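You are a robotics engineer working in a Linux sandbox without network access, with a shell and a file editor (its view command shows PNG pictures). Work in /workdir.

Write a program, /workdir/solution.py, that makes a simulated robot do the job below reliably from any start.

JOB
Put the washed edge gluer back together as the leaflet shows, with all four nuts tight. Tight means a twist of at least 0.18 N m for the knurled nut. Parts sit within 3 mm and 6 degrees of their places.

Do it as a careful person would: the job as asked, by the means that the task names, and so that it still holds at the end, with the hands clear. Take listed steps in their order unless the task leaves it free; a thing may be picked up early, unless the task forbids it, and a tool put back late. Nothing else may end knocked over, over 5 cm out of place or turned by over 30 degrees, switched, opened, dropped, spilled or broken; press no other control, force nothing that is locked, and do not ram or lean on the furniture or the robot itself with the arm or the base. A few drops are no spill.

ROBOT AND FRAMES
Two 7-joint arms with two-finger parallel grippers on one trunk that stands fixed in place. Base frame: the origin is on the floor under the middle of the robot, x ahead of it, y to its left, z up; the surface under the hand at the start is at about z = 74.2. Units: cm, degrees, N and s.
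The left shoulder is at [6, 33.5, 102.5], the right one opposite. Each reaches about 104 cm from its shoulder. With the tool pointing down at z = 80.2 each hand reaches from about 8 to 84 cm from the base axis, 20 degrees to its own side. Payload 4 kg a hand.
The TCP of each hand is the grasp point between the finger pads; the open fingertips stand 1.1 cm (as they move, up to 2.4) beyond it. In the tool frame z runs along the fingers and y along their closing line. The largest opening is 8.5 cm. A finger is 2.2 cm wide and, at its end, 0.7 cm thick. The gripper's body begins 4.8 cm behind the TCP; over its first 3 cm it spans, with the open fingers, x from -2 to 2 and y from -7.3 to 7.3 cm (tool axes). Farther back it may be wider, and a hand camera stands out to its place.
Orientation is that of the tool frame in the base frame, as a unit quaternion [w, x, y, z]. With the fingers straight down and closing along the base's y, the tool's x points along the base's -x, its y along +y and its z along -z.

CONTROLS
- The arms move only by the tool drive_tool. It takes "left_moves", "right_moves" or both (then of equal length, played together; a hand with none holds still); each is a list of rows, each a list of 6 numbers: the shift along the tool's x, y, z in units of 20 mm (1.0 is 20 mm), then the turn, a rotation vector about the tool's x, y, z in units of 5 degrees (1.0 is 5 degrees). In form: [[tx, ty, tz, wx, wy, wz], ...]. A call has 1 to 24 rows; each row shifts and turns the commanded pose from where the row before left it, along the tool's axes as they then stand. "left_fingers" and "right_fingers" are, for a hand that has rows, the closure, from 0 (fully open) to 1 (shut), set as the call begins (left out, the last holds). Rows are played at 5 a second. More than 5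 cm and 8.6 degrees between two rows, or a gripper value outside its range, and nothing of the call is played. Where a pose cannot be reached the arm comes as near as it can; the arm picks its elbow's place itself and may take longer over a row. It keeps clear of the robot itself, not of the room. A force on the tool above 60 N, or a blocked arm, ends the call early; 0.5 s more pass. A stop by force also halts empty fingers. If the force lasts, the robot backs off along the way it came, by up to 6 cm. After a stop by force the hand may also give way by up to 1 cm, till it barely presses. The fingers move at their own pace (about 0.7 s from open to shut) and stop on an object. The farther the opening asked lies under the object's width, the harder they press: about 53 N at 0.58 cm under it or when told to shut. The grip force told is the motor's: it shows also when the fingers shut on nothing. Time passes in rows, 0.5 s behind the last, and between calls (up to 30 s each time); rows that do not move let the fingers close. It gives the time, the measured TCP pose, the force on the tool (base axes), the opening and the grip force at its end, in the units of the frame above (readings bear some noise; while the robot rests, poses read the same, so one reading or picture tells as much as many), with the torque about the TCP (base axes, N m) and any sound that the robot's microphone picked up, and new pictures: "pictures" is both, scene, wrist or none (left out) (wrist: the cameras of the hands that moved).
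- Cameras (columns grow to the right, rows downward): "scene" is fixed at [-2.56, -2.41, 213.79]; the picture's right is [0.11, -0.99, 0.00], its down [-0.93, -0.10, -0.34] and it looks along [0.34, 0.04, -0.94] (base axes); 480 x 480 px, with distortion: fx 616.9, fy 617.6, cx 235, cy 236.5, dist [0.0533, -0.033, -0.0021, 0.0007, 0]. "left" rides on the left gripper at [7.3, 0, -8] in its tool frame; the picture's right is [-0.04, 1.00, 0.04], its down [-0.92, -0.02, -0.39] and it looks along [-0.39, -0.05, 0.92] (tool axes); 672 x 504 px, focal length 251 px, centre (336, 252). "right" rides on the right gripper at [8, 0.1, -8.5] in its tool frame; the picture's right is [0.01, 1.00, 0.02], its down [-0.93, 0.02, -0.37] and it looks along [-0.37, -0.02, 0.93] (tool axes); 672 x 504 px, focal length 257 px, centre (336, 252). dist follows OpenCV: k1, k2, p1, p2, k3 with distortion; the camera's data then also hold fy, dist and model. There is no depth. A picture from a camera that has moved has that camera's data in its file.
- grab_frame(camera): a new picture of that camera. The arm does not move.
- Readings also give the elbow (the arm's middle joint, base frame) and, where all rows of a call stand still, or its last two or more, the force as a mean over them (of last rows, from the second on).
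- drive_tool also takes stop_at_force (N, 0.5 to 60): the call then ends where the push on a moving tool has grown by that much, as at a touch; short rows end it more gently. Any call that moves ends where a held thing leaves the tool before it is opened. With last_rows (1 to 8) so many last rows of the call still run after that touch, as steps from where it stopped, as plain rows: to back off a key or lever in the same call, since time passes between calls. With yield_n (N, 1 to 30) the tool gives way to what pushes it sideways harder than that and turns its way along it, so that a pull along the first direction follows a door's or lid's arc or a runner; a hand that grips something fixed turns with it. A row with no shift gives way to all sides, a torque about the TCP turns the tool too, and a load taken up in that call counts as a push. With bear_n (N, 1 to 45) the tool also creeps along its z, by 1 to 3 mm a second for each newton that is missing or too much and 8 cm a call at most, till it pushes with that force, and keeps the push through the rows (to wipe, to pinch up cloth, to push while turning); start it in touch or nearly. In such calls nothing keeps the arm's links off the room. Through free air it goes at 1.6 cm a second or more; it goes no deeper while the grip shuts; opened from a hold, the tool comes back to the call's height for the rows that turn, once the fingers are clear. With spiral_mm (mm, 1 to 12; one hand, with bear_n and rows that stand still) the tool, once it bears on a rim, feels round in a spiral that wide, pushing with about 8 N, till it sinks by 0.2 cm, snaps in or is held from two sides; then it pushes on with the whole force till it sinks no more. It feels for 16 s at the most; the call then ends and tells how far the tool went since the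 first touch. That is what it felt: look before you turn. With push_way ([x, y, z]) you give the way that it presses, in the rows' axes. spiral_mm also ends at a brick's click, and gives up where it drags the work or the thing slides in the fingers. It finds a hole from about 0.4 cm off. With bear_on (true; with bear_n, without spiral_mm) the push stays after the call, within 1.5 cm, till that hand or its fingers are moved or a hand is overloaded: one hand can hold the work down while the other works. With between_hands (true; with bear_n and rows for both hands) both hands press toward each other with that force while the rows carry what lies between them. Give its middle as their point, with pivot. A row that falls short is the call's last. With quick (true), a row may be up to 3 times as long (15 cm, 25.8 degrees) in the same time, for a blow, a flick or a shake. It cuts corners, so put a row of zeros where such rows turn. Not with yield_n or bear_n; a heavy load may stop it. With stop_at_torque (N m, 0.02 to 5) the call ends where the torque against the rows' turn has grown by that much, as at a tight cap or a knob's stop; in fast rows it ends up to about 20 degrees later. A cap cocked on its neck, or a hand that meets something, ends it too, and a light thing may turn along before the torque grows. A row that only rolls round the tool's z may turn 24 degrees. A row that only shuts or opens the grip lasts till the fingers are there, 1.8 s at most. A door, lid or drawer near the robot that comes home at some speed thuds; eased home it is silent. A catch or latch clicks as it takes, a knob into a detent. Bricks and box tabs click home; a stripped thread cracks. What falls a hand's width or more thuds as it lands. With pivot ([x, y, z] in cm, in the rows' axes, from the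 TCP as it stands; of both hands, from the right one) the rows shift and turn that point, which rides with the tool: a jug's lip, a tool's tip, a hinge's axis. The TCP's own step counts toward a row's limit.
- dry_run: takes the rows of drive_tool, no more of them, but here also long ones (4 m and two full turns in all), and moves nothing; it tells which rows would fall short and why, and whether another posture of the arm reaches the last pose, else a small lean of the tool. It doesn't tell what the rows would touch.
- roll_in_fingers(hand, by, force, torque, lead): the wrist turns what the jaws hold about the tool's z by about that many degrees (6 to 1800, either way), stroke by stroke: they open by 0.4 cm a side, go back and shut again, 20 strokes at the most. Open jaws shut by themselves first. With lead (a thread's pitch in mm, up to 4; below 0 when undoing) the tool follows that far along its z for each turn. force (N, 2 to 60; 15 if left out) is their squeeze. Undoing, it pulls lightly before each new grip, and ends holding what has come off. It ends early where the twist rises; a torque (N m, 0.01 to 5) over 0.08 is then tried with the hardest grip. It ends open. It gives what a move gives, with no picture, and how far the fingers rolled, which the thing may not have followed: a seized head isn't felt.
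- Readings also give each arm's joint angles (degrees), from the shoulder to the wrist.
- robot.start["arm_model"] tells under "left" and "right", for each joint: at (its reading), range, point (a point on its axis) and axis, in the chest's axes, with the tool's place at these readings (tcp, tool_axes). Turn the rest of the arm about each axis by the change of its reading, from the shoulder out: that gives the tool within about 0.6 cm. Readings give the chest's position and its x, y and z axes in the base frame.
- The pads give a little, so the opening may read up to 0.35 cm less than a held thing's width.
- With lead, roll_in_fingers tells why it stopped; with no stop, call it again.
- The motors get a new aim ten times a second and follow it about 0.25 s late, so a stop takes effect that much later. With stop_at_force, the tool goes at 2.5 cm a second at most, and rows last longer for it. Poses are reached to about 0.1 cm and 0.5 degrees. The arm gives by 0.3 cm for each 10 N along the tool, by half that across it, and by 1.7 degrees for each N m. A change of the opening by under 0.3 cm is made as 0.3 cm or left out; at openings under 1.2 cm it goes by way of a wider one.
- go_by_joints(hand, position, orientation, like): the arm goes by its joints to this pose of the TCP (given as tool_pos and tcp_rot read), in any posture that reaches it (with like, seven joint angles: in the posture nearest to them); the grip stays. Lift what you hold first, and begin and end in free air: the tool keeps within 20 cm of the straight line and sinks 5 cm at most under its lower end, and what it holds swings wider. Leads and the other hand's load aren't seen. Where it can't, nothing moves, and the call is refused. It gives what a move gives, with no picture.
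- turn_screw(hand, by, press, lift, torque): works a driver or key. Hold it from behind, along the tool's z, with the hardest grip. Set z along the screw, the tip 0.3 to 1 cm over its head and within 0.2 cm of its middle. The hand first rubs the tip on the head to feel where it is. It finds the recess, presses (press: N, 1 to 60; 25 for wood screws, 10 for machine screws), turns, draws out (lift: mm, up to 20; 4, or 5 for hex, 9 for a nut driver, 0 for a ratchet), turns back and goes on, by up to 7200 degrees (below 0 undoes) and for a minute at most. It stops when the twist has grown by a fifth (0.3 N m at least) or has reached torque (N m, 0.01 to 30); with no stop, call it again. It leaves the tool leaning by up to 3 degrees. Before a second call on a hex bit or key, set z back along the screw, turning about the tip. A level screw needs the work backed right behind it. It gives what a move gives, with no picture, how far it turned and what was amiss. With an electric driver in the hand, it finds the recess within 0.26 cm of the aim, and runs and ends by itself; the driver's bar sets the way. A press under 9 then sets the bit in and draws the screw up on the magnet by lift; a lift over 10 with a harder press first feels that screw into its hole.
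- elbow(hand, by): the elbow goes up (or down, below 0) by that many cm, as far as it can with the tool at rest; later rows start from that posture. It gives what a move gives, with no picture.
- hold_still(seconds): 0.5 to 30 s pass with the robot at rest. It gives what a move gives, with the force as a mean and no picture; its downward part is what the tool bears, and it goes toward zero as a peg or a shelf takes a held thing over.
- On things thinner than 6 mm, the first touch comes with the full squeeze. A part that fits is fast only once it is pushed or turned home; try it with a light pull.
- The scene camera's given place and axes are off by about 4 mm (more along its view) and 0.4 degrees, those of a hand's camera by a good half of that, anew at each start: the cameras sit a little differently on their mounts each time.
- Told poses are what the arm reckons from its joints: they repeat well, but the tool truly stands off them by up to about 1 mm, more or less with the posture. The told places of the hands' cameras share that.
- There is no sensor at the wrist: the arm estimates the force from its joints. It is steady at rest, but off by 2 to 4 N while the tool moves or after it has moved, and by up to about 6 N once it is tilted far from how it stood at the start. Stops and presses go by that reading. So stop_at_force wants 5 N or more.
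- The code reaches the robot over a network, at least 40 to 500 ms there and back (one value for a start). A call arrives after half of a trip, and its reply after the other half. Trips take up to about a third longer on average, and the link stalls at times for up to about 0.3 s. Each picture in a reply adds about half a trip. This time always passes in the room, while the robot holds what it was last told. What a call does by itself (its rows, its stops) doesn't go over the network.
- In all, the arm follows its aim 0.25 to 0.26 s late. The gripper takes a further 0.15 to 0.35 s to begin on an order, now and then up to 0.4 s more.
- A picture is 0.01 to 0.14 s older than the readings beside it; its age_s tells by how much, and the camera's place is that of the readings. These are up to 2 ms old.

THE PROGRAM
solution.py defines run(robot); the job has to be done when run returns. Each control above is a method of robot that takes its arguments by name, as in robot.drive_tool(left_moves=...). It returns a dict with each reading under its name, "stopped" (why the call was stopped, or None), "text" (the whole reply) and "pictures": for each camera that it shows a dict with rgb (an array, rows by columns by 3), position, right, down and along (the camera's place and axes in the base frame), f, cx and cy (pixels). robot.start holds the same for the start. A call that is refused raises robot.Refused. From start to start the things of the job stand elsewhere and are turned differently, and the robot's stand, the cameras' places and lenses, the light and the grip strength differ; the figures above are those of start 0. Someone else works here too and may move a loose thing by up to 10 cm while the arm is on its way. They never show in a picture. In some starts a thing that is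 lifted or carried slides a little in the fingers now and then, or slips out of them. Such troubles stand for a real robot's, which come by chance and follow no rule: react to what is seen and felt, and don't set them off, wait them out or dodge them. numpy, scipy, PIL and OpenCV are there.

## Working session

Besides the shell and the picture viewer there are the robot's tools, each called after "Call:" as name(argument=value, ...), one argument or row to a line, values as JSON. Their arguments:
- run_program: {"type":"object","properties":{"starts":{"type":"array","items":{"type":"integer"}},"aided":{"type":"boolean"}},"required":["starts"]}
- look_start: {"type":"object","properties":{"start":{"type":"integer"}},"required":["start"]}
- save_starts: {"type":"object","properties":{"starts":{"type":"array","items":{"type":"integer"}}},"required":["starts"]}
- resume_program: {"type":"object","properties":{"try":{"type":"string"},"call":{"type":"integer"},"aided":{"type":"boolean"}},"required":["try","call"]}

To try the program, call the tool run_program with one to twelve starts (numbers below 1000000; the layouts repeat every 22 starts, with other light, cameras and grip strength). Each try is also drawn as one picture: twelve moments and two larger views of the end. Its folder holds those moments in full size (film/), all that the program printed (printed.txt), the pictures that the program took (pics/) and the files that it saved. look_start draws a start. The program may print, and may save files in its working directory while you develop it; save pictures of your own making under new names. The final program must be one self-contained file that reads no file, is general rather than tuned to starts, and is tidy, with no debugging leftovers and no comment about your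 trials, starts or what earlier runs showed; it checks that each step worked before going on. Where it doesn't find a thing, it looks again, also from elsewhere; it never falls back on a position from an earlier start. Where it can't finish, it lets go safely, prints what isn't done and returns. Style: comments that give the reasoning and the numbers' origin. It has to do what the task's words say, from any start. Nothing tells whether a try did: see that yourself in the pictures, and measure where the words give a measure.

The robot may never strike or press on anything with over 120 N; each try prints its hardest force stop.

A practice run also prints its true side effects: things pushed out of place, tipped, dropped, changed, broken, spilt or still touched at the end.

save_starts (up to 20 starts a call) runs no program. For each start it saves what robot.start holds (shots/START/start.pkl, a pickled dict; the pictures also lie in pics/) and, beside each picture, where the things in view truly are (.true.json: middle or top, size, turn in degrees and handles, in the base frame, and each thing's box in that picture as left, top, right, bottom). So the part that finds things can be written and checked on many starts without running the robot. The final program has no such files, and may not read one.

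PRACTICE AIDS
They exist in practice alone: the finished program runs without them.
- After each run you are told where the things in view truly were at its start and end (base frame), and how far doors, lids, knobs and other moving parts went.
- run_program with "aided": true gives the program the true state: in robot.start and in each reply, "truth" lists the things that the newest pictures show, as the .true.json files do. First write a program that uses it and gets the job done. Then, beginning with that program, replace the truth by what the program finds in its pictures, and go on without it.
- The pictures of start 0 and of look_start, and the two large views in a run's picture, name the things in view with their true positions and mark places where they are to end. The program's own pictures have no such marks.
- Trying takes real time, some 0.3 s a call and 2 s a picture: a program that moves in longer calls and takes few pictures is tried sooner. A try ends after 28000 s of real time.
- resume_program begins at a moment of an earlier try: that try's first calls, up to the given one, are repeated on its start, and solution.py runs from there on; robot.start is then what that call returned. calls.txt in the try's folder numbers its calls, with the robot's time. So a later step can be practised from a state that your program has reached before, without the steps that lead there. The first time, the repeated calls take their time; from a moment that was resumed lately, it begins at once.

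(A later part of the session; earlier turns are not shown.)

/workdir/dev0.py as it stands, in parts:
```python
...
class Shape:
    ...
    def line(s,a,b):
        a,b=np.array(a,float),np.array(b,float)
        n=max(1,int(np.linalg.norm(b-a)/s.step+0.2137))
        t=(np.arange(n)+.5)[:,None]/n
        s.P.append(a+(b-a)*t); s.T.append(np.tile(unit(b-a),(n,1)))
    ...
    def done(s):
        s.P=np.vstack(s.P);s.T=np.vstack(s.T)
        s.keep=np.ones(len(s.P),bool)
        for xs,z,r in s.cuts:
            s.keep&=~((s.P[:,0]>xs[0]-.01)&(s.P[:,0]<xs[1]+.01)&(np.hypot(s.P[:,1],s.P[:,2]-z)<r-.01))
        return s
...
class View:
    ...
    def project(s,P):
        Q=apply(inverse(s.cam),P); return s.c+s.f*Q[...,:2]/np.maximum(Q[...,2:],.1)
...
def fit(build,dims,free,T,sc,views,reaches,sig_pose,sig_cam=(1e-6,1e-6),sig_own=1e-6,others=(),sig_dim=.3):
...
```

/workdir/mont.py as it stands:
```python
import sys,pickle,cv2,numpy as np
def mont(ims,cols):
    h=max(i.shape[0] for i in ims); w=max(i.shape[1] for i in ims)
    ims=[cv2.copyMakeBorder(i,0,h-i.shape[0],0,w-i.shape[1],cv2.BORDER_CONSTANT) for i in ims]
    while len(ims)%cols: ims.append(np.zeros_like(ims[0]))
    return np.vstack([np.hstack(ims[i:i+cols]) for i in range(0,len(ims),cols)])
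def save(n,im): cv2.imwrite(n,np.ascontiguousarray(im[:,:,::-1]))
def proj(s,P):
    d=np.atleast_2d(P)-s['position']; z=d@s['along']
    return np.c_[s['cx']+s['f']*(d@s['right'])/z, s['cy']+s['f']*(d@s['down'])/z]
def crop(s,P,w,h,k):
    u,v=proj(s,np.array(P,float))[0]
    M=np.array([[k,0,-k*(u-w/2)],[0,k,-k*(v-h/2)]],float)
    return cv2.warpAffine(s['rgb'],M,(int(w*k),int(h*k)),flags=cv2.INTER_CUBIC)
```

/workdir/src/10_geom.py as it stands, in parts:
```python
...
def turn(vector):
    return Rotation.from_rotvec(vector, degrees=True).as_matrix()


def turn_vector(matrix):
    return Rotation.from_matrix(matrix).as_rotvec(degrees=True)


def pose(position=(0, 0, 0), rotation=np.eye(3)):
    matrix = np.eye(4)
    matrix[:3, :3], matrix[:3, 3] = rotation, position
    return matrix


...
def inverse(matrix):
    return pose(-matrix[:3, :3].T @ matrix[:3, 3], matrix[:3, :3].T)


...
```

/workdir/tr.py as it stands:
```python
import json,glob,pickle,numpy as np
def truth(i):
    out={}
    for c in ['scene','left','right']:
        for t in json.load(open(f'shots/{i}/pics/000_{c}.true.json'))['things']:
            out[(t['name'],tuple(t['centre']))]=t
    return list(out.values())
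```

Call:
run_program(
  starts=[0,1,2,3,4,5,6,7,8,9,10],
  aided=true,
)

```text
start 0: the program ran to its end; ended at 87 s after 38 calls; force stops 0; side effects: none; picture: runs/008_start0/film.png
truly, at the start (base frame, cm): gluer frame middle [44.3, 2.7, 79.5], turned -94.0 degrees; glue pan middle [28.1, 6.7, 75.7], turned 82.0 degrees; glue roller middle [63.3, 32.2, 76.5], turned 91.0 degrees; pressure roller middle [36.9, 40.6, 75.6], turned 22.0 degrees; bearing block middle [53.2, -20.8, 76.0], turned -126.0 degrees; bearing cap middle [61.5, -4.8, 74.9], turned -31.0 degrees; bearing block middle [50.7, -15.7, 76.0], turned 92.0 degrees; bearing cap middle [60.0, -16.2, 74.9], turned -178.0 degrees; glue wiper middle [50.3, 14.0, 75.0], turned 165.0 degrees; feed table middle [45.8, -34.7, 74.6], turned -178.0 degrees; delivery table middle [33.1, -21.8, 74.6], turned 120.0 degrees; side guide middle [38.0, -11.8, 75.1], turned 94.0 degrees; knurled nut middle [54.8, -27.1, 74.8], turned 93.0 degrees; knurled nut middle [25.8, -9.5, 74.8], turned 59.0 degrees; knurled nut middle [28.6, 34.0, 74.8], turned -7.0 degrees; knurled nut middle [44.8, -22.7, 74.8], turned -150.0 degrees
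truly, at the end (base frame, cm): gluer frame middle [44.3, 2.7, 79.5], turned -94.0 degrees; glue pan middle [28.1, 6.7, 75.7], turned 82.0 degrees; glue roller middle [63.3, 32.2, 76.5], turned 91.0 degrees; pressure roller middle [36.9, 40.6, 75.6], turned 22.0 degrees; bearing block middle [53.2, -20.8, 76.0], turned -126.0 degrees; bearing cap middle [61.5, -4.8, 74.9], turned -31.0 degrees; bearing block middle [50.7, -15.7, 76.0], turned 92.0 degrees; bearing cap middle [60.0, -16.2, 74.9], turned -178.0 degrees; glue wiper middle [50.3, 14.0, 75.0], turned 165.0 degrees; feed table middle [45.8, -34.7, 74.6], turned -178.0 degrees; delivery table middle [33.1, -21.8, 74.6], turned 120.0 degrees; side guide middle [38.0, -11.8, 75.1], turned 94.0 degrees; knurled nut middle [54.8, -27.1, 74.8], turned 93.0 degrees; knurled nut middle [25.8, -9.5, 74.8], turned 59.0 degrees; knurled nut middle [28.6, 34.0, 74.8], turned -7.0 degrees; knurled nut middle [44.8, -22.7, 74.8], turned -150.0 degrees

start 1: the program ran to its end; ended at 92 s after 38 calls; force stops 0; side effects: none; picture: runs/008_start1/film.png
truly, at the start (base frame, cm): gluer frame middle [49.8, 0.0, 79.0], turned -77.0 degrees; glue pan middle [32.4, 20.5, 75.2], turned 119.0 degrees; glue roller middle [33.3, 0.1, 76.6], turned 91.0 degrees; pressure roller middle [65.1, 26.0, 75.1], turned -4.0 degrees; bearing block middle [43.7, -26.1, 75.5], turned -169.0 degrees; bearing cap middle [53.0, -38.3, 74.4], turned -146.0 degrees; bearing block middle [66.1, 1.8, 75.5], turned 115.0 degrees; bearing cap middle [51.4, -27.8, 74.4], turned 167.0 degrees; glue wiper middle [40.7, 14.9, 74.5], turned 80.0 degrees; feed table middle [33.7, -30.5, 74.1], turned 32.0 degrees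; delivery table middle [32.0, 2.7, 74.1], turned 94.0 degrees; side guide middle [42.0, 27.1, 74.6], turned 72.0 degrees; knurled nut middle [62.9, 9.2, 74.3], turned -61.0 degrees; knurled nut middle [37.2, -12.9, 74.3], turned 88.0 degrees; knurled nut middle [62.3, -10.4, 74.3], turned 8.0 degrees; knurled nut middle [60.3, -25.2, 74.3], turned -65.0 degrees
truly, at the end (base frame, cm): gluer frame middle [49.8, 0.0, 79.0], turned -77.0 degrees; glue pan middle [32.4, 20.5, 75.2], turned 119.0 degrees; glue roller middle [33.3, 0.1, 76.6], turned 91.0 degrees; pressure roller middle [65.1, 26.0, 75.1], turned -4.0 degrees; bearing block middle [43.7, -26.1, 75.5], turned -169.0 degrees; bearing cap middle [53.0, -38.3, 74.4], turned -146.0 degrees; bearing block middle [66.1, 1.8, 75.5], turned 115.0 degrees; bearing cap middle [51.4, -27.8, 74.4], turned 167.0 degrees; glue wiper middle [40.7, 14.9, 74.5], turned 80.0 degrees; feed table middle [33.7, -30.5, 74.1], turned 32.0 degrees; delivery table middle [32.0, 2.7, 74.1], turned 94.0 degrees; side guide middle [42.0, 27.1, 74.6], turned 72.0 degrees; knurled nut middle [62.9, 9.2, 74.3], turned -61.0 degrees; knurled nut middle [37.2, -12.9, 74.3], turned 88.0 degrees; knurled nut middle [62.3, -10.4, 74.3], turned 8.0 degrees; knurled nut middle [60.3, -25.2, 74.3], turned -65.0 degrees

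start 2: the program ran to its end; ended at 83 s after 38 calls; force stops 0; side effects: none; picture: runs/008_start2/film.png
truly, at the start (base frame, cm): gluer frame middle [46.3, -1.1, 79.6], turned -79.0 degrees; glue pan middle [34.6, 13.2, 75.8], turned 67.0 degrees; glue roller middle [46.2, 24.9, 77.5], turned -97.0 degrees; pressure roller middle [28.7, 33.3, 75.7], turned 153.0 degrees; bearing block middle [61.6, 5.2, 76.1], turned 175.0 degrees; bearing cap middle [57.6, -12.5, 75.0], turned 113.0 degrees; bearing block middle [54.0, -20.6, 76.1], turned 162.0 degrees; bearing cap middle [61.8, -33.9, 75.0], turned 69.0 degrees; glue wiper middle [27.6, 24.2, 75.1], turned -39.0 degrees; feed table middle [30.3, -16.0, 74.7], turned 31.0 degrees; delivery table middle [30.8, -35.2, 74.7], turned -133.0 degrees; side guide middle [59.5, -23.6, 75.2], turned -144.0 degrees; knurled nut middle [64.1, -1.1, 74.9], turned 71.0 degrees; knurled nut middle [30.0, 7.1, 74.9], turned 107.0 degrees; knurled nut middle [43.8, -17.1, 74.9], turned -82.0 degrees; knurled nut middle [38.6, 29.6, 74.9], turned -66.0 degrees
truly, at the end (base frame, cm): gluer frame middle [46.3, -1.1, 79.6], turned -79.0 degrees; glue pan middle [34.6, 13.2, 75.8], turned 67.0 degrees; glue roller middle [46.2, 24.9, 77.5], turned -97.0 degrees; pressure roller middle [28.7, 33.3, 75.7], turned 153.0 degrees; bearing block middle [61.6, 5.2, 76.1], turned 175.0 degrees; bearing cap middle [57.6, -12.5, 75.0], turned 113.0 degrees; bearing block middle [54.0, -20.6, 76.1], turned 162.0 degrees; bearing cap middle [61.8, -33.9, 75.0], turned 69.0 degrees; glue wiper middle [27.6, 24.2, 75.1], turned -39.0 degrees; feed table middle [30.3, -16.0, 74.7], turned 31.0 degrees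; delivery table middle [30.8, -35.2, 74.7], turned -133.0 degrees; side guide middle [59.5, -23.6, 75.2], turned -144.0 degrees; knurled nut middle [64.1, -1.1, 74.9], turned 71.0 degrees; knurled nut middle [30.0, 7.1, 74.9], turned 107.0 degrees; knurled nut middle [43.8, -17.1, 74.9], turned -82.0 degrees; knurled nut middle [38.6, 29.6, 74.9], turned -66.0 degrees

start 3: the program ran to its end; ended at 77 s after 38 calls; force stops 0; side effects: none; picture: runs/008_start3/film.png
truly, at the start (base frame, cm): gluer frame middle [57.4, 2.1, 79.6], turned -99.0 degrees; glue pan middle [41.3, 24.4, 75.9], turned -84.0 degrees; glue roller middle [50.2, 36.8, 76.7], turned -72.0 degrees; pressure roller middle [68.0, 18.8, 76.2], turned 136.0 degrees; bearing block middle [38.6, -11.4, 76.2], turned -40.0 degrees; bearing cap middle [62.6, 32.3, 75.2], turned -163.0 degrees; bearing block middle [48.1, -32.6, 76.2], turned 153.0 degrees; bearing cap middle [39.8, -2.4, 75.2], turned 11.0 degrees; glue wiper middle [42.7, -25.0, 75.3], turned -105.0 degrees; feed table middle [39.3, 11.9, 74.9], turned 170.0 degrees; delivery table middle [52.8, -22.5, 74.9], turned 66.0 degrees; side guide middle [56.1, -33.2, 75.4], turned 47.0 degrees; knurled nut middle [77.1, 7.3, 75.1], turned 60.0 degrees; knurled nut middle [67.3, -22.6, 75.1], turned -145.0 degrees; knurled nut middle [66.8, -30.3, 75.1], turned -119.0 degrees; knurled nut middle [46.3, -17.6, 75.1], turned -42.0 degrees
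truly, at the end (base frame, cm): gluer frame middle [57.4, 2.1, 79.6], turned -99.0 degrees; glue pan middle [41.3, 24.4, 75.9], turned -84.0 degrees; glue roller middle [50.2, 36.8, 76.7], turned -72.0 degrees; pressure roller middle [68.0, 18.8, 76.2], turned 136.0 degrees; bearing block middle [38.6, -11.4, 76.2], turned -40.0 degrees; bearing cap middle [62.6, 32.3, 75.2], turned -163.0 degrees; bearing block middle [48.1, -32.6, 76.2], turned 153.0 degrees; bearing cap middle [39.8, -2.4, 75.2], turned 11.0 degrees; glue wiper middle [42.7, -25.0, 75.3], turned -105.0 degrees; feed table middle [39.3, 11.9, 74.9], turned 170.0 degrees; delivery table middle [52.8, -22.5, 74.9], turned 66.0 degrees; side guide middle [56.1, -33.2, 75.4], turned 47.0 degrees; knurled nut middle [77.1, 7.3, 75.1], turned 60.0 degrees; knurled nut middle [67.3, -22.6, 75.1], turned -145.0 degrees; knurled nut middle [66.8, -30.3, 75.1], turned -119.0 degrees; knurled nut middle [46.3, -17.6, 75.1], turned -42.0 degrees

start 4: the program ran to its end; ended at 90 s after 38 calls; force stops 0; side effects: none; picture: runs/008_start4/film.png
truly, at the start (base frame, cm): gluer frame middle [51.7, -1.9, 79.2], turned -86.0 degrees; glue pan middle [35.9, 13.8, 75.4], turned -152.0 degrees; glue roller middle [49.6, 20.2, 77.1], turned -95.0 degrees; pressure roller middle [64.7, 23.0, 75.3], turned 57.0 degrees; bearing block middle [69.5, -10.7, 75.7], turned 44.0 degrees; bearing cap middle [50.8, -19.8, 74.6], turned 33.0 degrees; bearing block middle [79.0, -32.3, 75.7], turned -1.0 degrees; bearing cap middle [70.7, -42.3, 74.6], turned 53.0 degrees; glue wiper middle [39.8, 26.0, 74.7], turned 92.0 degrees; feed table middle [34.4, -1.4, 74.3], turned -11.0 degrees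; delivery table middle [37.8, -21.1, 74.3], turned 159.0 degrees; side guide middle [43.6, -26.5, 74.8], turned -170.0 degrees; knurled nut middle [58.1, -22.8, 74.5], turned 129.0 degrees; knurled nut middle [47.3, -38.6, 74.5], turned 75.0 degrees; knurled nut middle [43.4, 36.2, 74.5], turned 95.0 degrees; knurled nut middle [52.5, -33.1, 74.5], turned 100.0 degrees
truly, at the end (base frame, cm): gluer frame middle [51.7, -1.9, 79.2], turned -86.0 degrees; glue pan middle [35.9, 13.8, 75.4], turned -152.0 degrees; glue roller middle [49.6, 20.2, 77.1], turned -95.0 degrees; pressure roller middle [64.7, 23.0, 75.3], turned 57.0 degrees; bearing block middle [69.5, -10.7, 75.7], turned 44.0 degrees; bearing cap middle [50.8, -19.8, 74.6], turned 33.0 degrees; bearing block middle [79.0, -32.3, 75.7], turned -1.0 degrees; bearing cap middle [70.7, -42.3, 74.6], turned 53.0 degrees; glue wiper middle [39.8, 26.0, 74.7], turned 92.0 degrees; feed table middle [34.4, -1.4, 74.3], turned -11.0 degrees; delivery table middle [37.8, -21.1, 74.3], turned 159.0 degrees; side guide middle [43.6, -26.5, 74.8], turned -170.0 degrees; knurled nut middle [58.1, -22.8, 74.5], turned 129.0 degrees; knurled nut middle [47.3, -38.6, 74.5], turned 75.0 degrees; knurled nut middle [43.4, 36.2, 74.5], turned 95.0 degrees; knurled nut middle [52.5, -33.1, 74.5], turned 100.0 degrees

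start 5: the program ran to its end; ended at 85 s after 38 calls; force stops 0; side effects: none; picture: runs/008_start5/film.png
truly, at the start (base frame, cm): gluer frame middle [56.9, 3.4, 79.3], turned -83.0 degrees; glue pan middle [38.4, -5.9, 75.7], turned 83.0 degrees; glue roller middle [40.3, 43.5, 76.4], turned -170.0 degrees; pressure roller middle [69.0, 32.0, 75.6], turned 87.0 degrees; bearing block middle [70.7, -11.8, 76.0], turned 6.0 degrees; bearing cap middle [69.1, -28.3, 74.9], turned 44.0 degrees; bearing block middle [70.1, -18.4, 76.0], turned 96.0 degrees; bearing cap middle [61.4, 37.1, 74.9], turned -108.0 degrees; glue wiper middle [38.5, 20.1, 75.0], turned 176.0 degrees; feed table middle [64.2, -37.2, 74.6], turned -146.0 degrees; delivery table middle [59.6, -11.2, 74.6], turned 98.0 degrees; side guide middle [48.6, -28.7, 75.1], turned 70.0 degrees; knurled nut middle [36.2, 13.1, 74.8], turned 120.0 degrees; knurled nut middle [53.7, 15.4, 74.8], turned 121.0 degrees; knurled nut middle [36.5, 5.5, 74.8], turned -27.0 degrees; knurled nut middle [42.5, -18.9, 74.8], turned -100.0 degrees
truly, at the end (base frame, cm): gluer frame middle [56.9, 3.4, 79.3], turned -83.0 degrees; glue pan middle [38.4, -5.9, 75.7], turned 83.0 degrees; glue roller middle [40.3, 43.5, 76.4], turned -170.0 degrees; pressure roller middle [69.0, 32.0, 75.6], turned 87.0 degrees; bearing block middle [70.7, -11.8, 76.0], turned 6.0 degrees; bearing cap middle [69.1, -28.3, 74.9], turned 44.0 degrees; bearing block middle [70.1, -18.4, 76.0], turned 96.0 degrees; bearing cap middle [61.4, 37.1, 74.9], turned -108.0 degrees; glue wiper middle [38.5, 20.1, 75.0], turned 176.0 degrees; feed table middle [64.2, -37.2, 74.6], turned -146.0 degrees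; delivery table middle [59.6, -11.2, 74.6], turned 98.0 degrees; side guide middle [48.6, -28.7, 75.1], turned 70.0 degrees; knurled nut middle [36.2, 13.1, 74.8], turned 120.0 degrees; knurled nut middle [53.7, 15.4, 74.8], turned 121.0 degrees; knurled nut middle [36.5, 5.5, 74.8], turned -27.0 degrees; knurled nut middle [42.5, -18.9, 74.8], turned -100.0 degrees

start 6: the program ran to its end; ended at 85 s after 38 calls; force stops 0; side effects: none; picture: runs/008_start6/film.png
truly, at the start (base frame, cm): gluer frame middle [58.1, -8.7, 79.3], turned -110.0 degrees; glue pan middle [38.7, 18.3, 75.4], turned -168.0 degrees; glue roller middle [50.1, 12.4, 76.2], turned 113.0 degrees; pressure roller middle [64.8, 20.3, 77.2], turned 95.0 degrees; bearing block middle [61.0, -26.7, 75.8], turned 18.0 degrees; bearing cap middle [48.0, -37.4, 74.7], turned 138.0 degrees; bearing block middle [48.5, -22.6, 75.8], turned -30.0 degrees; bearing cap middle [66.2, -37.9, 74.7], turned -80.0 degrees; glue wiper middle [51.9, 35.2, 74.8], turned -36.0 degrees; feed table middle [41.1, -17.8, 74.4], turned -80.0 degrees; delivery table middle [37.2, -36.2, 74.4], turned -155.0 degrees; side guide middle [32.8, -23.3, 74.9], turned 24.0 degrees; knurled nut middle [40.3, 2.3, 74.6], turned -1.0 degrees; knurled nut middle [38.0, 5.7, 74.6], turned -7.0 degrees; knurled nut middle [33.3, -5.6, 74.6], turned -90.0 degrees; knurled nut middle [38.1, -28.1, 74.6], turned 137.0 degrees
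truly, at the end (base frame, cm): gluer frame middle [58.1, -8.7, 79.3], turned -110.0 degrees; glue pan middle [38.7, 18.3, 75.4], turned -168.0 degrees; glue roller middle [50.1, 12.4, 76.2], turned 113.0 degrees; pressure roller middle [64.8, 20.3, 77.2], turned 95.0 degrees; bearing block middle [61.0, -26.7, 75.8], turned 18.0 degrees; bearing cap middle [48.0, -37.4, 74.7], turned 138.0 degrees; bearing block middle [48.5, -22.6, 75.8], turned -30.0 degrees; bearing cap middle [66.2, -37.9, 74.7], turned -80.0 degrees; glue wiper middle [51.9, 35.2, 74.8], turned -36.0 degrees; feed table middle [41.1, -17.8, 74.4], turned -80.0 degrees; delivery table middle [37.2, -36.2, 74.4], turned -155.0 degrees; side guide middle [32.8, -23.3, 74.9], turned 24.0 degrees; knurled nut middle [40.3, 2.3, 74.6], turned -1.0 degrees; knurled nut middle [38.0, 5.7, 74.6], turned -7.0 degrees; knurled nut middle [33.3, -5.6, 74.6], turned -90.0 degrees; knurled nut middle [38.1, -28.1, 74.6], turned 137.0 degrees

start 7: the program ran to its end; ended at 82 s after 38 calls; force stops 0; side effects: none; picture: runs/008_start7/film.png
truly, at the start (base frame, cm): gluer frame middle [59.6, 3.4, 78.3], turned 15.0 degrees; glue pan middle [47.4, 18.2, 74.6], turned 175.0 degrees; glue roller middle [74.5, 38.9, 75.4], turned -177.0 degrees; pressure roller middle [71.0, 25.5, 74.5], turned -72.0 degrees; bearing block middle [57.2, -34.2, 74.9], turned 52.0 degrees; bearing cap middle [64.6, -18.0, 73.8], turned 53.0 degrees; bearing block middle [67.4, -28.6, 74.9], turned -60.0 degrees; bearing cap middle [57.3, 18.2, 73.8], turned 118.0 degrees; glue wiper middle [49.8, -27.7, 73.9], turned -118.0 degrees; feed table middle [42.5, -18.2, 73.5], turned 14.0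 degrees; delivery table middle [42.8, 7.9, 73.5], turned -96.0 degrees; side guide middle [51.2, -12.9, 74.0], turned 50.0 degrees; knurled nut middle [77.9, -17.7, 73.7], turned 25.0 degrees; knurled nut middle [54.9, -26.0, 73.7], turned -5.0 degrees; knurled nut middle [49.0, 30.9, 73.7], turned -28.0 degrees; knurled nut middle [73.8, -11.1, 73.7], turned -151.0 degrees
truly, at the end (base frame, cm): gluer frame middle [59.6, 3.4, 78.3], turned 15.0 degrees; glue pan middle [47.4, 18.2, 74.6], turned 175.0 degrees; glue roller middle [74.5, 38.9, 75.4], turned -177.0 degrees; pressure roller middle [71.0, 25.5, 74.5], turned -72.0 degrees; bearing block middle [57.2, -34.2, 74.9], turned 52.0 degrees; bearing cap middle [64.6, -18.0, 73.8], turned 53.0 degrees; bearing block middle [67.4, -28.6, 74.9], turned -60.0 degrees; bearing cap middle [57.3, 18.2, 73.8], turned 118.0 degrees; glue wiper middle [49.8, -27.7, 73.9], turned -118.0 degrees; feed table middle [42.5, -18.2, 73.5], turned 14.0 degrees; delivery table middle [42.8, 7.9, 73.5], turned -96.0 degrees; side guide middle [51.2, -12.9, 74.0], turned 50.0 degrees; knurled nut middle [77.9, -17.7, 73.7], turned 25.0 degrees; knurled nut middle [54.9, -26.0, 73.7], turned -5.0 degrees; knurled nut middle [49.0, 30.9, 73.7], turned -28.0 degrees; knurled nut middle [73.8, -11.1, 73.7], turned -151.0 degrees

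start 8: the program ran to its end; ended at 82 s after 38 calls; force stops 0; side effects: none; picture: runs/008_start8/film.png
truly, at the start (base frame, cm): gluer frame middle [58.6, 3.3, 78.8], turned -69.0 degrees; glue pan middle [41.6, 1.2, 75.2], turned 37.0 degrees; glue roller middle [49.2, 21.5, 76.0], turned 111.0 degrees; pressure roller middle [72.6, 25.0, 75.1], turned 91.0 degrees; bearing block middle [65.5, -15.2, 75.5], turned -147.0 degrees; bearing cap middle [37.5, 23.1, 74.4], turned -122.0 degrees; bearing block middle [73.8, -4.0, 75.5], turned 97.0 degrees; bearing cap middle [55.7, -31.1, 74.4], turned -170.0 degrees; glue wiper middle [56.1, -14.3, 74.5], turned -172.0 degrees; feed table middle [43.8, -14.7, 74.2], turned 44.0 degrees; delivery table middle [71.5, -27.5, 74.2], turned 26.0 degrees; side guide middle [74.8, 4.2, 74.6], turned 55.0 degrees; knurled nut middle [52.9, -22.3, 74.4], turned 38.0 degrees; knurled nut middle [40.4, 13.7, 74.4], turned -27.0 degrees; knurled nut middle [39.6, -6.4, 74.4], turned 63.0 degrees; knurled nut middle [41.6, -23.9, 74.4], turned 2.0 degrees
truly, at the end (base frame, cm): gluer frame middle [58.6, 3.3, 78.8], turned -69.0 degrees; glue pan middle [41.6, 1.2, 75.2], turned 37.0 degrees; glue roller middle [49.2, 21.5, 76.0], turned 111.0 degrees; pressure roller middle [72.6, 25.0, 75.1], turned 91.0 degrees; bearing block middle [65.5, -15.2, 75.5], turned -147.0 degrees; bearing cap middle [37.5, 23.1, 74.4], turned -122.0 degrees; bearing block middle [73.8, -4.0, 75.5], turned 97.0 degrees; bearing cap middle [55.7, -31.1, 74.4], turned -170.0 degrees; glue wiper middle [56.1, -14.3, 74.5], turned -172.0 degrees; feed table middle [43.8, -14.7, 74.2], turned 44.0 degrees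; delivery table middle [71.5, -27.5, 74.2], turned 26.0 degrees; side guide middle [74.8, 4.2, 74.6], turned 55.0 degrees; knurled nut middle [52.9, -22.3, 74.4], turned 38.0 degrees; knurled nut middle [40.4, 13.7, 74.4], turned -27.0 degrees; knurled nut middle [39.6, -6.4, 74.4], turned 63.0 degrees; knurled nut middle [41.6, -23.9, 74.4], turned 2.0 degrees

start 9: the program ran to its end; ended at 89 s after 38 calls; force stops 0; side effects: none; picture: runs/008_start9/film.png
truly, at the start (base frame, cm): gluer frame middle [59.7, -3.0, 78.4], turned 118.0 degrees; glue pan middle [45.7, 26.1, 74.6], turned -97.0 degrees; glue roller middle [58.0, 22.7, 75.8], turned -172.0 degrees; pressure roller middle [68.5, 19.8, 74.5], turned -72.0 degrees; bearing block middle [41.5, -13.7, 74.9], turned -63.0 degrees; bearing cap middle [35.3, 13.5, 73.8], turned 137.0 degrees; bearing block middle [66.3, -24.0, 74.9], turned -31.0 degrees; bearing cap middle [49.5, -33.3, 73.8], turned -170.0 degrees; glue wiper middle [42.1, -40.5, 73.9], turned -121.0 degrees; feed table middle [36.2, -1.2, 73.6], turned -170.0 degrees; delivery table middle [42.5, -23.7, 73.6], turned -100.0 degrees; side guide middle [52.2, -21.6, 74.0], turned -124.0 degrees; knurled nut middle [74.9, -15.5, 73.7], turned 11.0 degrees; knurled nut middle [39.1, -8.8, 73.7], turned -32.0 degrees; knurled nut middle [34.6, 22.6, 73.7], turned -126.0 degrees; knurled nut middle [33.9, -10.0, 73.7], turned 92.0 degrees
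truly, at the end (base frame, cm): gluer frame middle [59.7, -3.0, 78.4], turned 118.0 degrees; glue pan middle [45.7, 26.1, 74.6], turned -97.0 degrees; glue roller middle [58.0, 22.7, 75.8], turned -172.0 degrees; pressure roller middle [68.5, 19.8, 74.5], turned -72.0 degrees; bearing block middle [41.5, -13.7, 74.9], turned -63.0 degrees; bearing cap middle [35.3, 13.5, 73.8], turned 137.0 degrees; bearing block middle [66.3, -24.0, 74.9], turned -31.0 degrees; bearing cap middle [49.5, -33.3, 73.8], turned -170.0 degrees; glue wiper middle [42.1, -40.5, 73.9], turned -121.0 degrees; feed table middle [36.2, -1.2, 73.6], turned -170.0 degrees; delivery table middle [42.5, -23.7, 73.6], turned -100.0 degrees; side guide middle [52.2, -21.6, 74.0], turned -124.0 degrees; knurled nut middle [74.9, -15.5, 73.7], turned 11.0 degrees; knurled nut middle [39.1, -8.8, 73.7], turned -32.0 degrees; knurled nut middle [34.6, 22.6, 73.7], turned -126.0 degrees; knurled nut middle [33.9, -10.0, 73.7], turned 92.0 degrees

start 10: the program ran to its end; ended at 78 s after 38 calls; force stops 0; side effects: none; picture: runs/008_start10/film.png
truly, at the start (base frame, cm): gluer frame middle [54.9, -3.4, 79.1], turned -81.0 degrees; glue pan middle [34.6, 2.4, 75.4], turned -168.0 degrees; glue roller middle [48.4, 23.7, 76.2], turned 81.0 degrees; pressure roller middle [39.8, 16.9, 75.3], turned -99.0 degrees; bearing block middle [62.1, -22.7, 75.7], turned 142.0 degrees; bearing cap middle [50.2, -20.5, 74.6], turned -6.0 degrees; bearing block middle [67.3, -15.6, 75.7], turned 173.0 degrees; bearing cap middle [43.4, -35.6, 74.6], turned -102.0 degrees; glue wiper middle [65.5, 9.0, 74.7], turned -16.0 degrees; feed table middle [40.7, -16.8, 74.3], turned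 174.0 degrees; delivery table middle [61.0, -32.1, 74.3], turned 62.0 degrees; side guide middle [35.0, 19.3, 74.8], turned -58.0 degrees; knurled nut middle [34.8, -22.8, 74.5], turned 132.0 degrees; knurled nut middle [45.7, -26.3, 74.5], turned -94.0 degrees; knurled nut middle [38.2, -39.9, 74.5], turned -119.0 degrees; knurled nut middle [35.4, -29.8, 74.5], turned -108.0 degrees
truly, at the end (base frame, cm): gluer frame middle [54.9, -3.4, 79.1], turned -81.0 degrees; glue pan middle [34.6, 2.4, 75.4], turned -168.0 degrees; glue roller middle [48.4, 23.7, 76.2], turned 81.0 degrees; pressure roller middle [39.8, 16.9, 75.3], turned -99.0 degrees; bearing block middle [62.1, -22.7, 75.7], turned 142.0 degrees; bearing cap middle [50.2, -20.5, 74.6], turned -6.0 degrees; bearing block middle [67.3, -15.6, 75.7], turned 173.0 degrees; bearing cap middle [43.4, -35.6, 74.6], turned -102.0 degrees; glue wiper middle [65.5, 9.0, 74.7], turned -16.0 degrees; feed table middle [40.7, -16.8, 74.3], turned 174.0 degrees; delivery table middle [61.0, -32.1, 74.3], turned 62.0 degrees; side guide middle [35.0, 19.3, 74.8], turned -58.0 degrees; knurled nut middle [34.8, -22.8, 74.5], turned 132.0 degrees; knurled nut middle [45.7, -26.3, 74.5], turned -94.0 degrees; knurled nut middle [38.2, -39.9, 74.5], turned -119.0 degrees; knurled nut middle [35.4, -29.8, 74.5], turned -108.0 degrees
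```

```bash
cd /workdir; df -h . | tail -1; du -sh runs
```

```text
/dev/vda        252G  2.0G   80G   3% /
454M	runs
```

```bash
cd /workdir; cat > t7.py <<'E'
from dev0 import *
L=[]
for i,k in ((1,5),(3,8),(5,6),(7,2),(9,9),(10,0)):
    S=pickle.load(open(f'runs/008_start{i}/shots.pkl','rb')); L.append(S[k]['rgb'][:440])
# chroma scatter
cols={'gluer frame':(0,90,60),'glue pan':(255,0,255),'glue roller':(0,200,200),'pressure roller':(255,0,0),'bearing block':(130,70,0),'bearing cap':(0,0,0),'glue wiper':(0,0,255),'feed table':(130,130,130),'delivery table':(230,220,0),'side guide':(255,130,90),'knurled nut':(160,0,200),'roller rest':(200,170,140)}
A=np.full((672,672,3),255,np.uint8);Bm=A.copy();C=A.copy()
for i in range(11):
    S=pickle.load(open(f'runs/008_start{i}/shots.pkl','rb'))
    for h in ('left','right'):
        VV=[View(s) for s in S if s['cam']==h and s['tag']=='survey']
        px=np.vstack([v.img[:300:6,::6].reshape(-1,3) for v in VV]); g=px[:,1]/(px[:,0]+1); ben=np.median(px[(g>np.percentile(g,60))&(g<np.percentile(g,90))],0); print(i,h,ben.round(0),end='; ')
        def dot(c,col):
            l=np.log((c+4)/(ben+4)); a,b,br=l[0]-l[1],l[2]-l[1],l.mean()
            cv2.circle(A,(int(250+a*250),int(200-b*200)),1,col,-1);cv2.circle(Bm,(int(300+a*800),int(336-b*800)),1,col,-1);cv2.circle(C,(int(250+a*300),int(250-br*200)),1,col,-1)
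        for v in VV:
            for t in v.d['truth']:
                if t['name'] not in cols: continue
                p=np.array(t['centre'],float)
                if 'roller' not in t['name'] and t['name'] not in('glue pan','gluer frame'): p[2]=t['foot_top_z'][1]
                if t['name']=='gluer frame':
                    p[2]-=4
                    for dx in (-11,11):
                        u=v.project(p+turn(t['yaw']*Z)@[dx,0,-1]).round().astype(int)
                        if 0<=u[0]<672 and 0<=u[1]<300: dot(v.img[u[1],u[0]],(0,255,0))
                if t['name']=='knurled nut': p[0]+=.75
                u=v.project(p).round().astype(int)
                if 0<=u[0]<672 and 0<=u[1]<300: dot(v.img[u[1],u[0]],cols[t['name']])
save('v/a.png',np.vstack([mont(L,3),np.hstack([A,Bm,C])]))
E
python3 t7.py
```

```text
0 left [111. 125. 109.]; 0 right [104. 120.  98.]; 1 left [154. 166. 127.]; 1 right [125. 145. 119.]; 2 left [ 89. 110.  97.]; 2 right [ 98. 110.  91.]; 3 left [101. 120. 116.]; 3 right [89. 90. 82.]; 4 left [124. 146. 128.]; 4 right [124. 141. 117.]; 5 left [148. 161. 154.]; 5 right [159. 178. 161.]; 6 left [133. 150. 137.]; 6 right [130. 145. 121.]; 7 left [120. 124. 111.]; 7 right [113. 125. 100.]; 8 left [104. 123. 106.]; 8 right [117. 128. 121.]; 9 left [137. 161. 145.]; 9 right [123. 142. 124.]; 10 left [129. 135. 119.]; 10 right [ 95. 105.  97.]; 
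```

View /workdir/v/a.png

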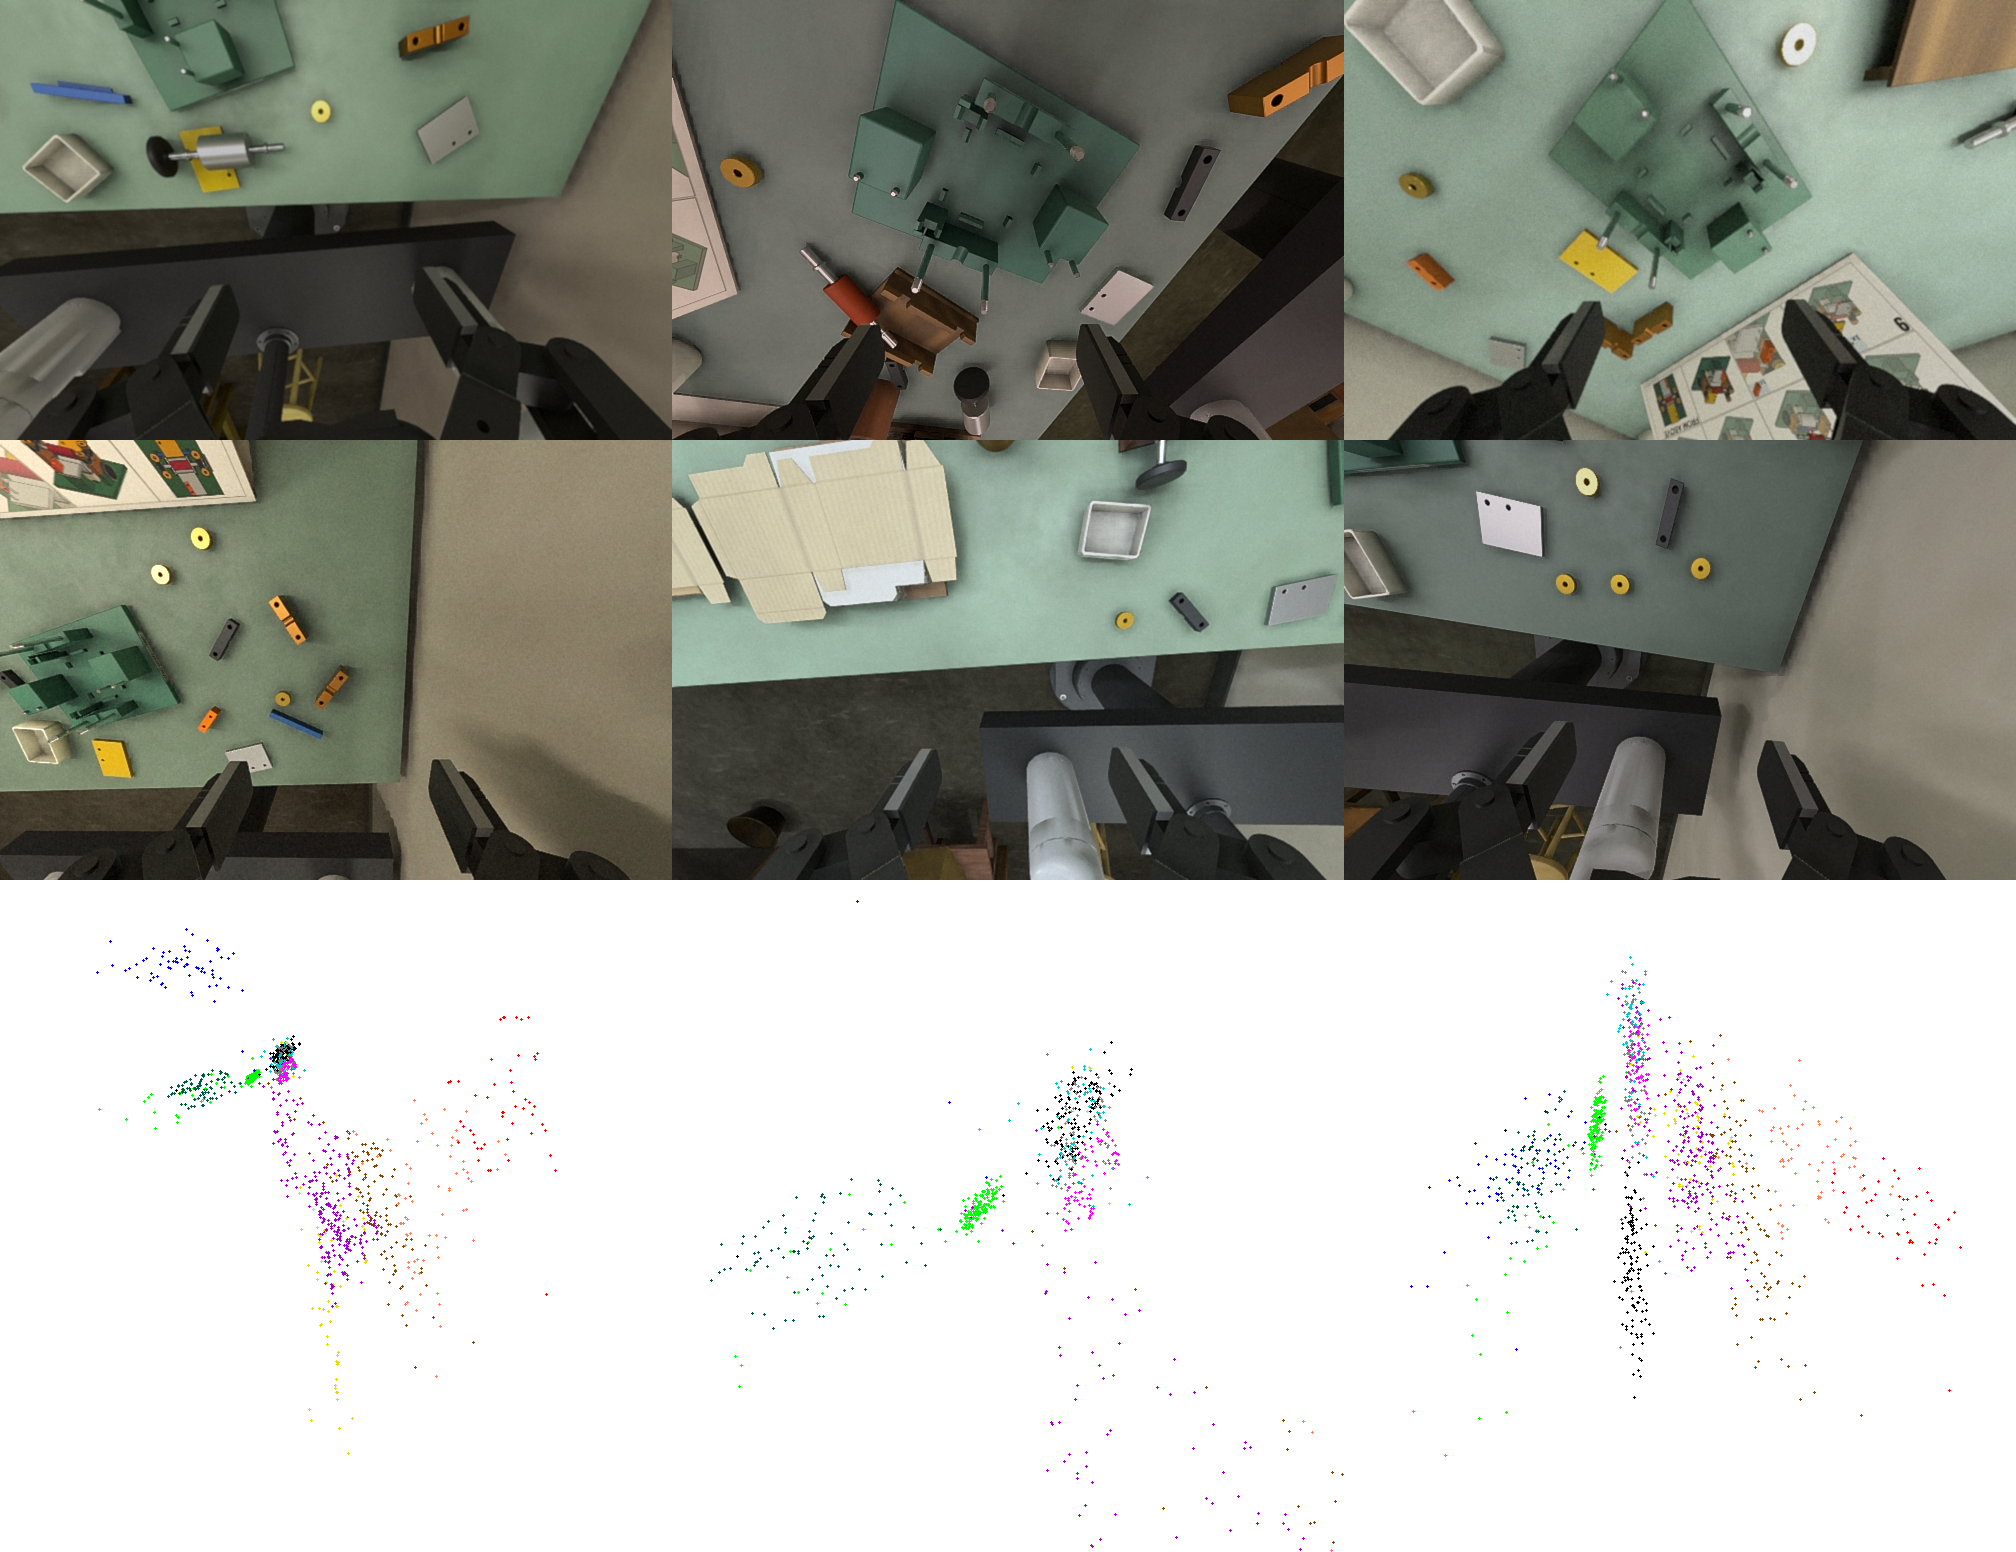

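```bash
cd /workdir; cat > t8.py <<'E'
from dev0 import *
import dev0, io, contextlib
from tr import truth
SC=np.array([1.017,1.013,1.022,0.992,1.024,0.989,1.026,1.017,0.979,1.009,1.001,1.043,1.052,0.981,0.976,0.985,0.994,1.031,1.014,1.006,0.985,1.006])*.947
old=dev0.search
def search(v,uv,n,reach):
    o,s=old(v,uv,n,reach)
    if not hasattr(v,'noise'): v.noise=np.median(np.linalg.norm(np.diff(v.img[:280],axis=1),axis=2))
    return o,np.maximum(s-2*v.noise-2,0)
dev0.search=search
d0={'py': 9.992, 'pz': 1.206, 'c0': 5.275, 'c1': 6.769, 'cy': 3.327, 'cz': 4.758, 'nr': 0.529, 'sx': 6.02, 'sy': 2.487, 'sr': 0.275, 'sr2': 0.186, 'l0': 2.217, 'l1': 3.164, 'ly0': 2.83, 'ly1': 3.355, 'lz': 1.68, 'm0': 3.686, 'm1': 4.221, 'my': 1.147, 'w0': 4.027, 'w1': 4.768, 'wy0': 2.198, 'wy1': 4.194, 'wz': 5.15, 'ax0': -1.864, 'ax1': 2.354, 'ay0': -9.118, 'ay1': -5.341, 'az': 5.998, 'bx0': -2.337, 'bx1': 1.859, 'by0': 5.283, 'by1': 9.13, 'bz': 5.965, 'apx': -1.812, 'ap0': -8.412, 'ap1': -6.025, 'apz': 7.936, 'bpx': -1.817, 'bp0': 6.023, 'bp1': 8.42, 'bpz': 6.729, 'pr': 0.221, 'pr2': 0.108, 'px': 8.098, 'wf': 4.283, 'wa': 2.706, 'wb': 3.717, 'wc': 2.454, 'wd': 3.952, 'e0': 4.881, 'e1': 5.192, 'ey0': 3.464, 'tz': 9.325}
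d0={k:v*1.0512 for k,v in d0.items()}; d0.update(sz=10.85,px=8.5,py=10.5)
def pads(d):
    s=Shape(.12); D=type('D',(),d)
    for sg in (-1,1):
        i,o=sg*D.yi,sg*D.yo
        s.line((D.x1,o,-2.4),(D.x1,o,.7)); s.line((D.x0,i,-2.),(D.x0,i,.7)); s.line((-.7,i,D.tip),(.7,i,D.tip))
        s.line((D.x1,sg*(D.yi+.2),D.top),(D.x1,sg*(D.yo-.1),D.top))
    return s.done()
if __name__=='__main__':
  out={};DD=[];PP=[]
  for i in range(11):
    S=pickle.load(open(f'runs/008_start{i}/shots.pkl','rb')); fr=[t for t in truth(i) if t['name']=='gluer frame'][0]
    for h in ('left','right'):
        V=[View(s) for s in S if s['cam']==h]; T0=pose((*fr['centre'][:2],(fr['foot_top_z'][0]+fr['foot_top_z'][1]+fr['centre'][2])/3-10.85*SC[i]/2),turn(fr['yaw']*Z))
        with contextlib.redirect_stdout(io.StringIO()):
            T,_=fit(frame,d0,[],T0,SC[i],V,[7,5,4,3,3,2,2,2],[1]*3+[.1,.1,1],(.3,.3))
            T,d=fit(frame,d0,[k for k in d0 if k not in('px','py','cz')],T,SC[i],V,[2]*3,[1]*3+[.1,.1,1],(.3,.3),.01)
            fix=V[0].fix; rel=[inverse(v.tool)@v.told for v in V]; rel=pose(np.mean(rel,0)[:3,3],Rotation.from_matrix(np.array(rel)[:,:3,:3]).mean().as_matrix())
            for v in V: v.told=rel; v.tool=np.eye(4); v.own=np.zeros(3); v.grip=Shape()
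            Tp,p=fit(pads,dict(yi=4.27,yo=5.0,x0=-1.1,x1=1.1,tip=1.1,top=-2.65),[],np.eye(4),1,V,[6,4,3,2,2],[1]*3+[1e-6]*3)
            _,p=fit(pads,p,['yi','yo','x0','tip','top'],Tp,1,V,[3,3,2,2],[1e-6]*6)
        out[i,h]=(T,fix);DD.append(d);PP.append(np.r_[Tp[:3,3],list(p.values())])
        print(i,h[0],(T-T0)[:3,3].round(2),fix[:3,3].round(2),turn_vector(fix[:3,:3]).round(2),V[0].d['width'],PP[-1].round(2))
  pickle.dump(out,open('cal.pkl','wb'))
  print({k:(round(float(np.median([d[k] for d in DD])),2),round(float(np.std([d[k] for d in DD])),2)) for k in d0}); print(np.median(PP,0).round(3),np.std(PP,0).round(3))
E
time python3 t8.py
```

```text
0 l [-0.1  -0.03  0.02] [ 0.06  0.05 -0.26] [0.07 0.02 0.01] 8.53 [-0.1   0.    0.03  4.24  5.   -0.94  1.1   1.04 -2.56]
0 r [-0.04 -0.04  0.08] [ 0.29 -0.18 -0.12] [-0.1  -0.02  0.01] 8.53 [-0.1   0.03  0.02  4.32  5.   -1.1   1.1   1.2  -2.57]
1 l [-0.08 -0.    0.08] [ 0.07 -0.    0.14] [-0.09 -0.05  0.23] 8.5 [-0.1  -0.   -0.05  4.31  5.   -1.09  1.1   1.18 -2.58]
1 r [-0.03 -0.01 -0.01] [ 0.2  -0.31  0.35] [-0.07 -0.01 -0.23] 8.5 [-0.07 -0.03  0.01  4.36  5.   -1.18  1.1   1.29 -2.57]
2 l [-0.06  0.01  0.04] [-0.07 -0.1   0.01] [-0.03  0.   -0.24] 8.51 [-0.1  -0.01 -0.04  4.29  5.   -1.03  1.1   1.15 -2.56]
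2 r [-0.02  0.02  0.08] [ 0.2  -0.15  0.  ] [-0.03 -0.05  0.25] 8.51 [-0.09 -0.02  0.01  4.32  5.   -1.11  1.1   1.22 -2.57]
3 l [-0.03  0.01  0.1 ] [-0.07 -0.09  0.24] [-0.12 -0.23 -0.19] 8.51 [-0.08  0.02 -0.04  4.38  5.   -1.23  1.1   1.33 -2.57]
3 r [-0.07  0.    0.04] [ 0.1  -0.01 -0.02] [-0.07  0.21  0.11] 8.51 [-0.11  0.   -0.01  4.34  5.   -1.16  1.1   1.26 -2.57]
4 l [-0.15 -0.02  0.03] [ 0.24  0.12 -0.34] [ 0.06 -0.1  -0.14] 8.51 [-0.1  -0.03 -0.05  4.28  5.   -1.01  1.1   1.12 -2.57]
4 r [0.   0.01 0.05] [ 0.11 -0.4  -0.22] [-0.2   0.05  0.01] 8.51 [-0.08 -0.02  0.04  4.29  5.   -1.04  1.1   1.15 -2.56]
5 l [-0.02 -0.01  0.03] [ 0.18 -0.07  0.28] [-0.06 -0.25 -0.13] 8.51 [-0.06  0.02  0.04  4.31  5.   -1.09  1.1   1.19 -2.57]
5 r [ 0.   -0.05 -0.06] [0.24 0.03 0.13] [-0.09  0.02 -0.04] 8.51 [-0.04  0.    0.07  4.28  5.   -1.01  1.1   1.11 -2.56]
6 l [-0.05 -0.02 -0.01] [ 0.06 -0.12  0.05] [ 0.22 -0.07  0.26] 8.51 [-0.08 -0.01  0.02  4.38  5.   -1.23  1.1   1.34 -2.56]
6 r [-0.07 -0.02  0.05] [-0.09 -0.16 -0.3 ] [ 0.   -0.05  0.26] 8.51 [-0.07 -0.   -0.01  4.31  5.   -1.09  1.1   1.19 -2.57]
7 l [ 0.01 -0.03  0.21] [ 0.03  0.04 -0.19] [ 0.11 -0.09 -0.3 ] 8.53 [-0.13  0.02 -0.09  4.45  5.   -1.4   1.1   1.51 -2.58]
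7 r [ 0.05 -0.03  0.03] [ 0.12 -0.15  0.21] [ 0.21  0.06 -0.27] 8.53 [-0.09  0.02  0.01  4.35  5.   -1.17  1.1   1.27 -2.57]
8 l [-0.04 -0.    0.15] [ 0.15 -0.28 -0.7 ] [ 0.19 -0.15  0.04] 8.53 [-0.08 -0.02 -0.09  4.31  5.   -1.08  1.1   1.18 -2.57]
8 r [-0.03 -0.01  0.07] [-0.02  0.11 -0.7 ] [ 0.16  0.04 -0.31] 8.53 [-0.08 -0.02  0.    4.3   5.   -1.08  1.1   1.17 -2.57]
9 l [ 0.09 -0.06  0.08] [0.14 0.17 0.01] [ 0.16  0.15 -0.05] 8.52 [-0.05 -0.01 -0.04  4.28  5.   -1.03  1.1   1.13 -2.56]
9 r [0.02 0.01 0.13] [ 0.04 -0.11  0.34] [-0.08  0.05  0.12] 8.52 [-0.06 -0.02 -0.03  4.34  5.   -1.15  1.1   1.24 -2.58]
10 l [ 0.04 -0.04  0.03] [ 0.16 -0.18  0.07] [-0.15 -0.09  0.08] 8.53 [-0.07 -0.02  0.06  4.33  5.   -1.13  1.1   1.24 -2.57]
10 r [0.04 0.03 0.05] [0.19 0.15 0.26] [-0.19  0.19 -0.06] 8.53 [-0.05 -0.02  0.09  4.29  5.   -1.04  1.1   1.14 -2.57]
{'py': (10.5, 0.0), 'pz': (1.28, 0.01), 'c0': (5.52, 0.01), 'c1': (7.08, 0.01), 'cy': (3.48, 0.01), 'cz': (5.0, 0.0), 'nr': (0.56, 0.0), 'sx': (6.3, 0.01), 'sy': (2.6, 0.0), 'sr': (0.28, 0.01), 'sr2': (0.2, 0.0), 'l0': (2.31, 0.01), 'l1': (3.3, 0.01), 'ly0': (2.97, 0.01), 'ly1': (3.5, 0.01), 'lz': (2.0, 0.08), 'm0': (3.87, 0.01), 'm1': (4.42, 0.01), 'my': (1.2, 0.01), 'w0': (4.23, 0.01), 'w1': (5.0, 0.01), 'wy0': (2.3, 0.01), 'wy1': (4.39, 0.01), 'wz': (5.41, 0.01), 'ax0': (-1.94, 0.01), 'ax1': (2.44, 0.02), 'ay0': (-9.56, 0.02), 'ay1': (-5.57, 0.02), 'az': (6.26, 0.03), 'bx0': (-2.44, 0.01), 'bx1': (1.93, 0.02), 'by0': (5.56, 0.02), 'by1': (9.57, 0.02), 'bz': (6.26, 0.03), 'apx': (-1.9, 0.01), 'ap0': (-8.81, 0.01), 'ap1': (-6.31, 0.01), 'apz': (8.33, 0.02), 'bpx': (-1.9, 0.01), 'bp0': (6.31, 0.01), 'bp1': (8.82, 0.01), 'bpz': (7.06, 0.04), 'pr': (0.22, 0.01), 'pr2': (0.12, 0.01), 'px': (8.5, 0.0), 'wf': (4.49, 0.02), 'wa':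 (2.81, 0.01), 'wb': (3.9, 0.01), 'wc': (2.57, 0.01), 'wd': (4.13, 0.01), 'e0': (5.11, 0.01), 'e1': (5.43, 0.01), 'ey0': (3.65, 0.02), 'tz': (9.77, 0.02), 'sz': (10.81, 0.02)}
[-0.082 -0.008  0.005  4.312  4.998 -1.092  1.1    1.189 -2.569] [0.021 0.018 0.047 0.043 0.001 0.096 0.    0.096 0.007]
real	1m3.328s
user	1m31.292s
sys	0m0.136s
```

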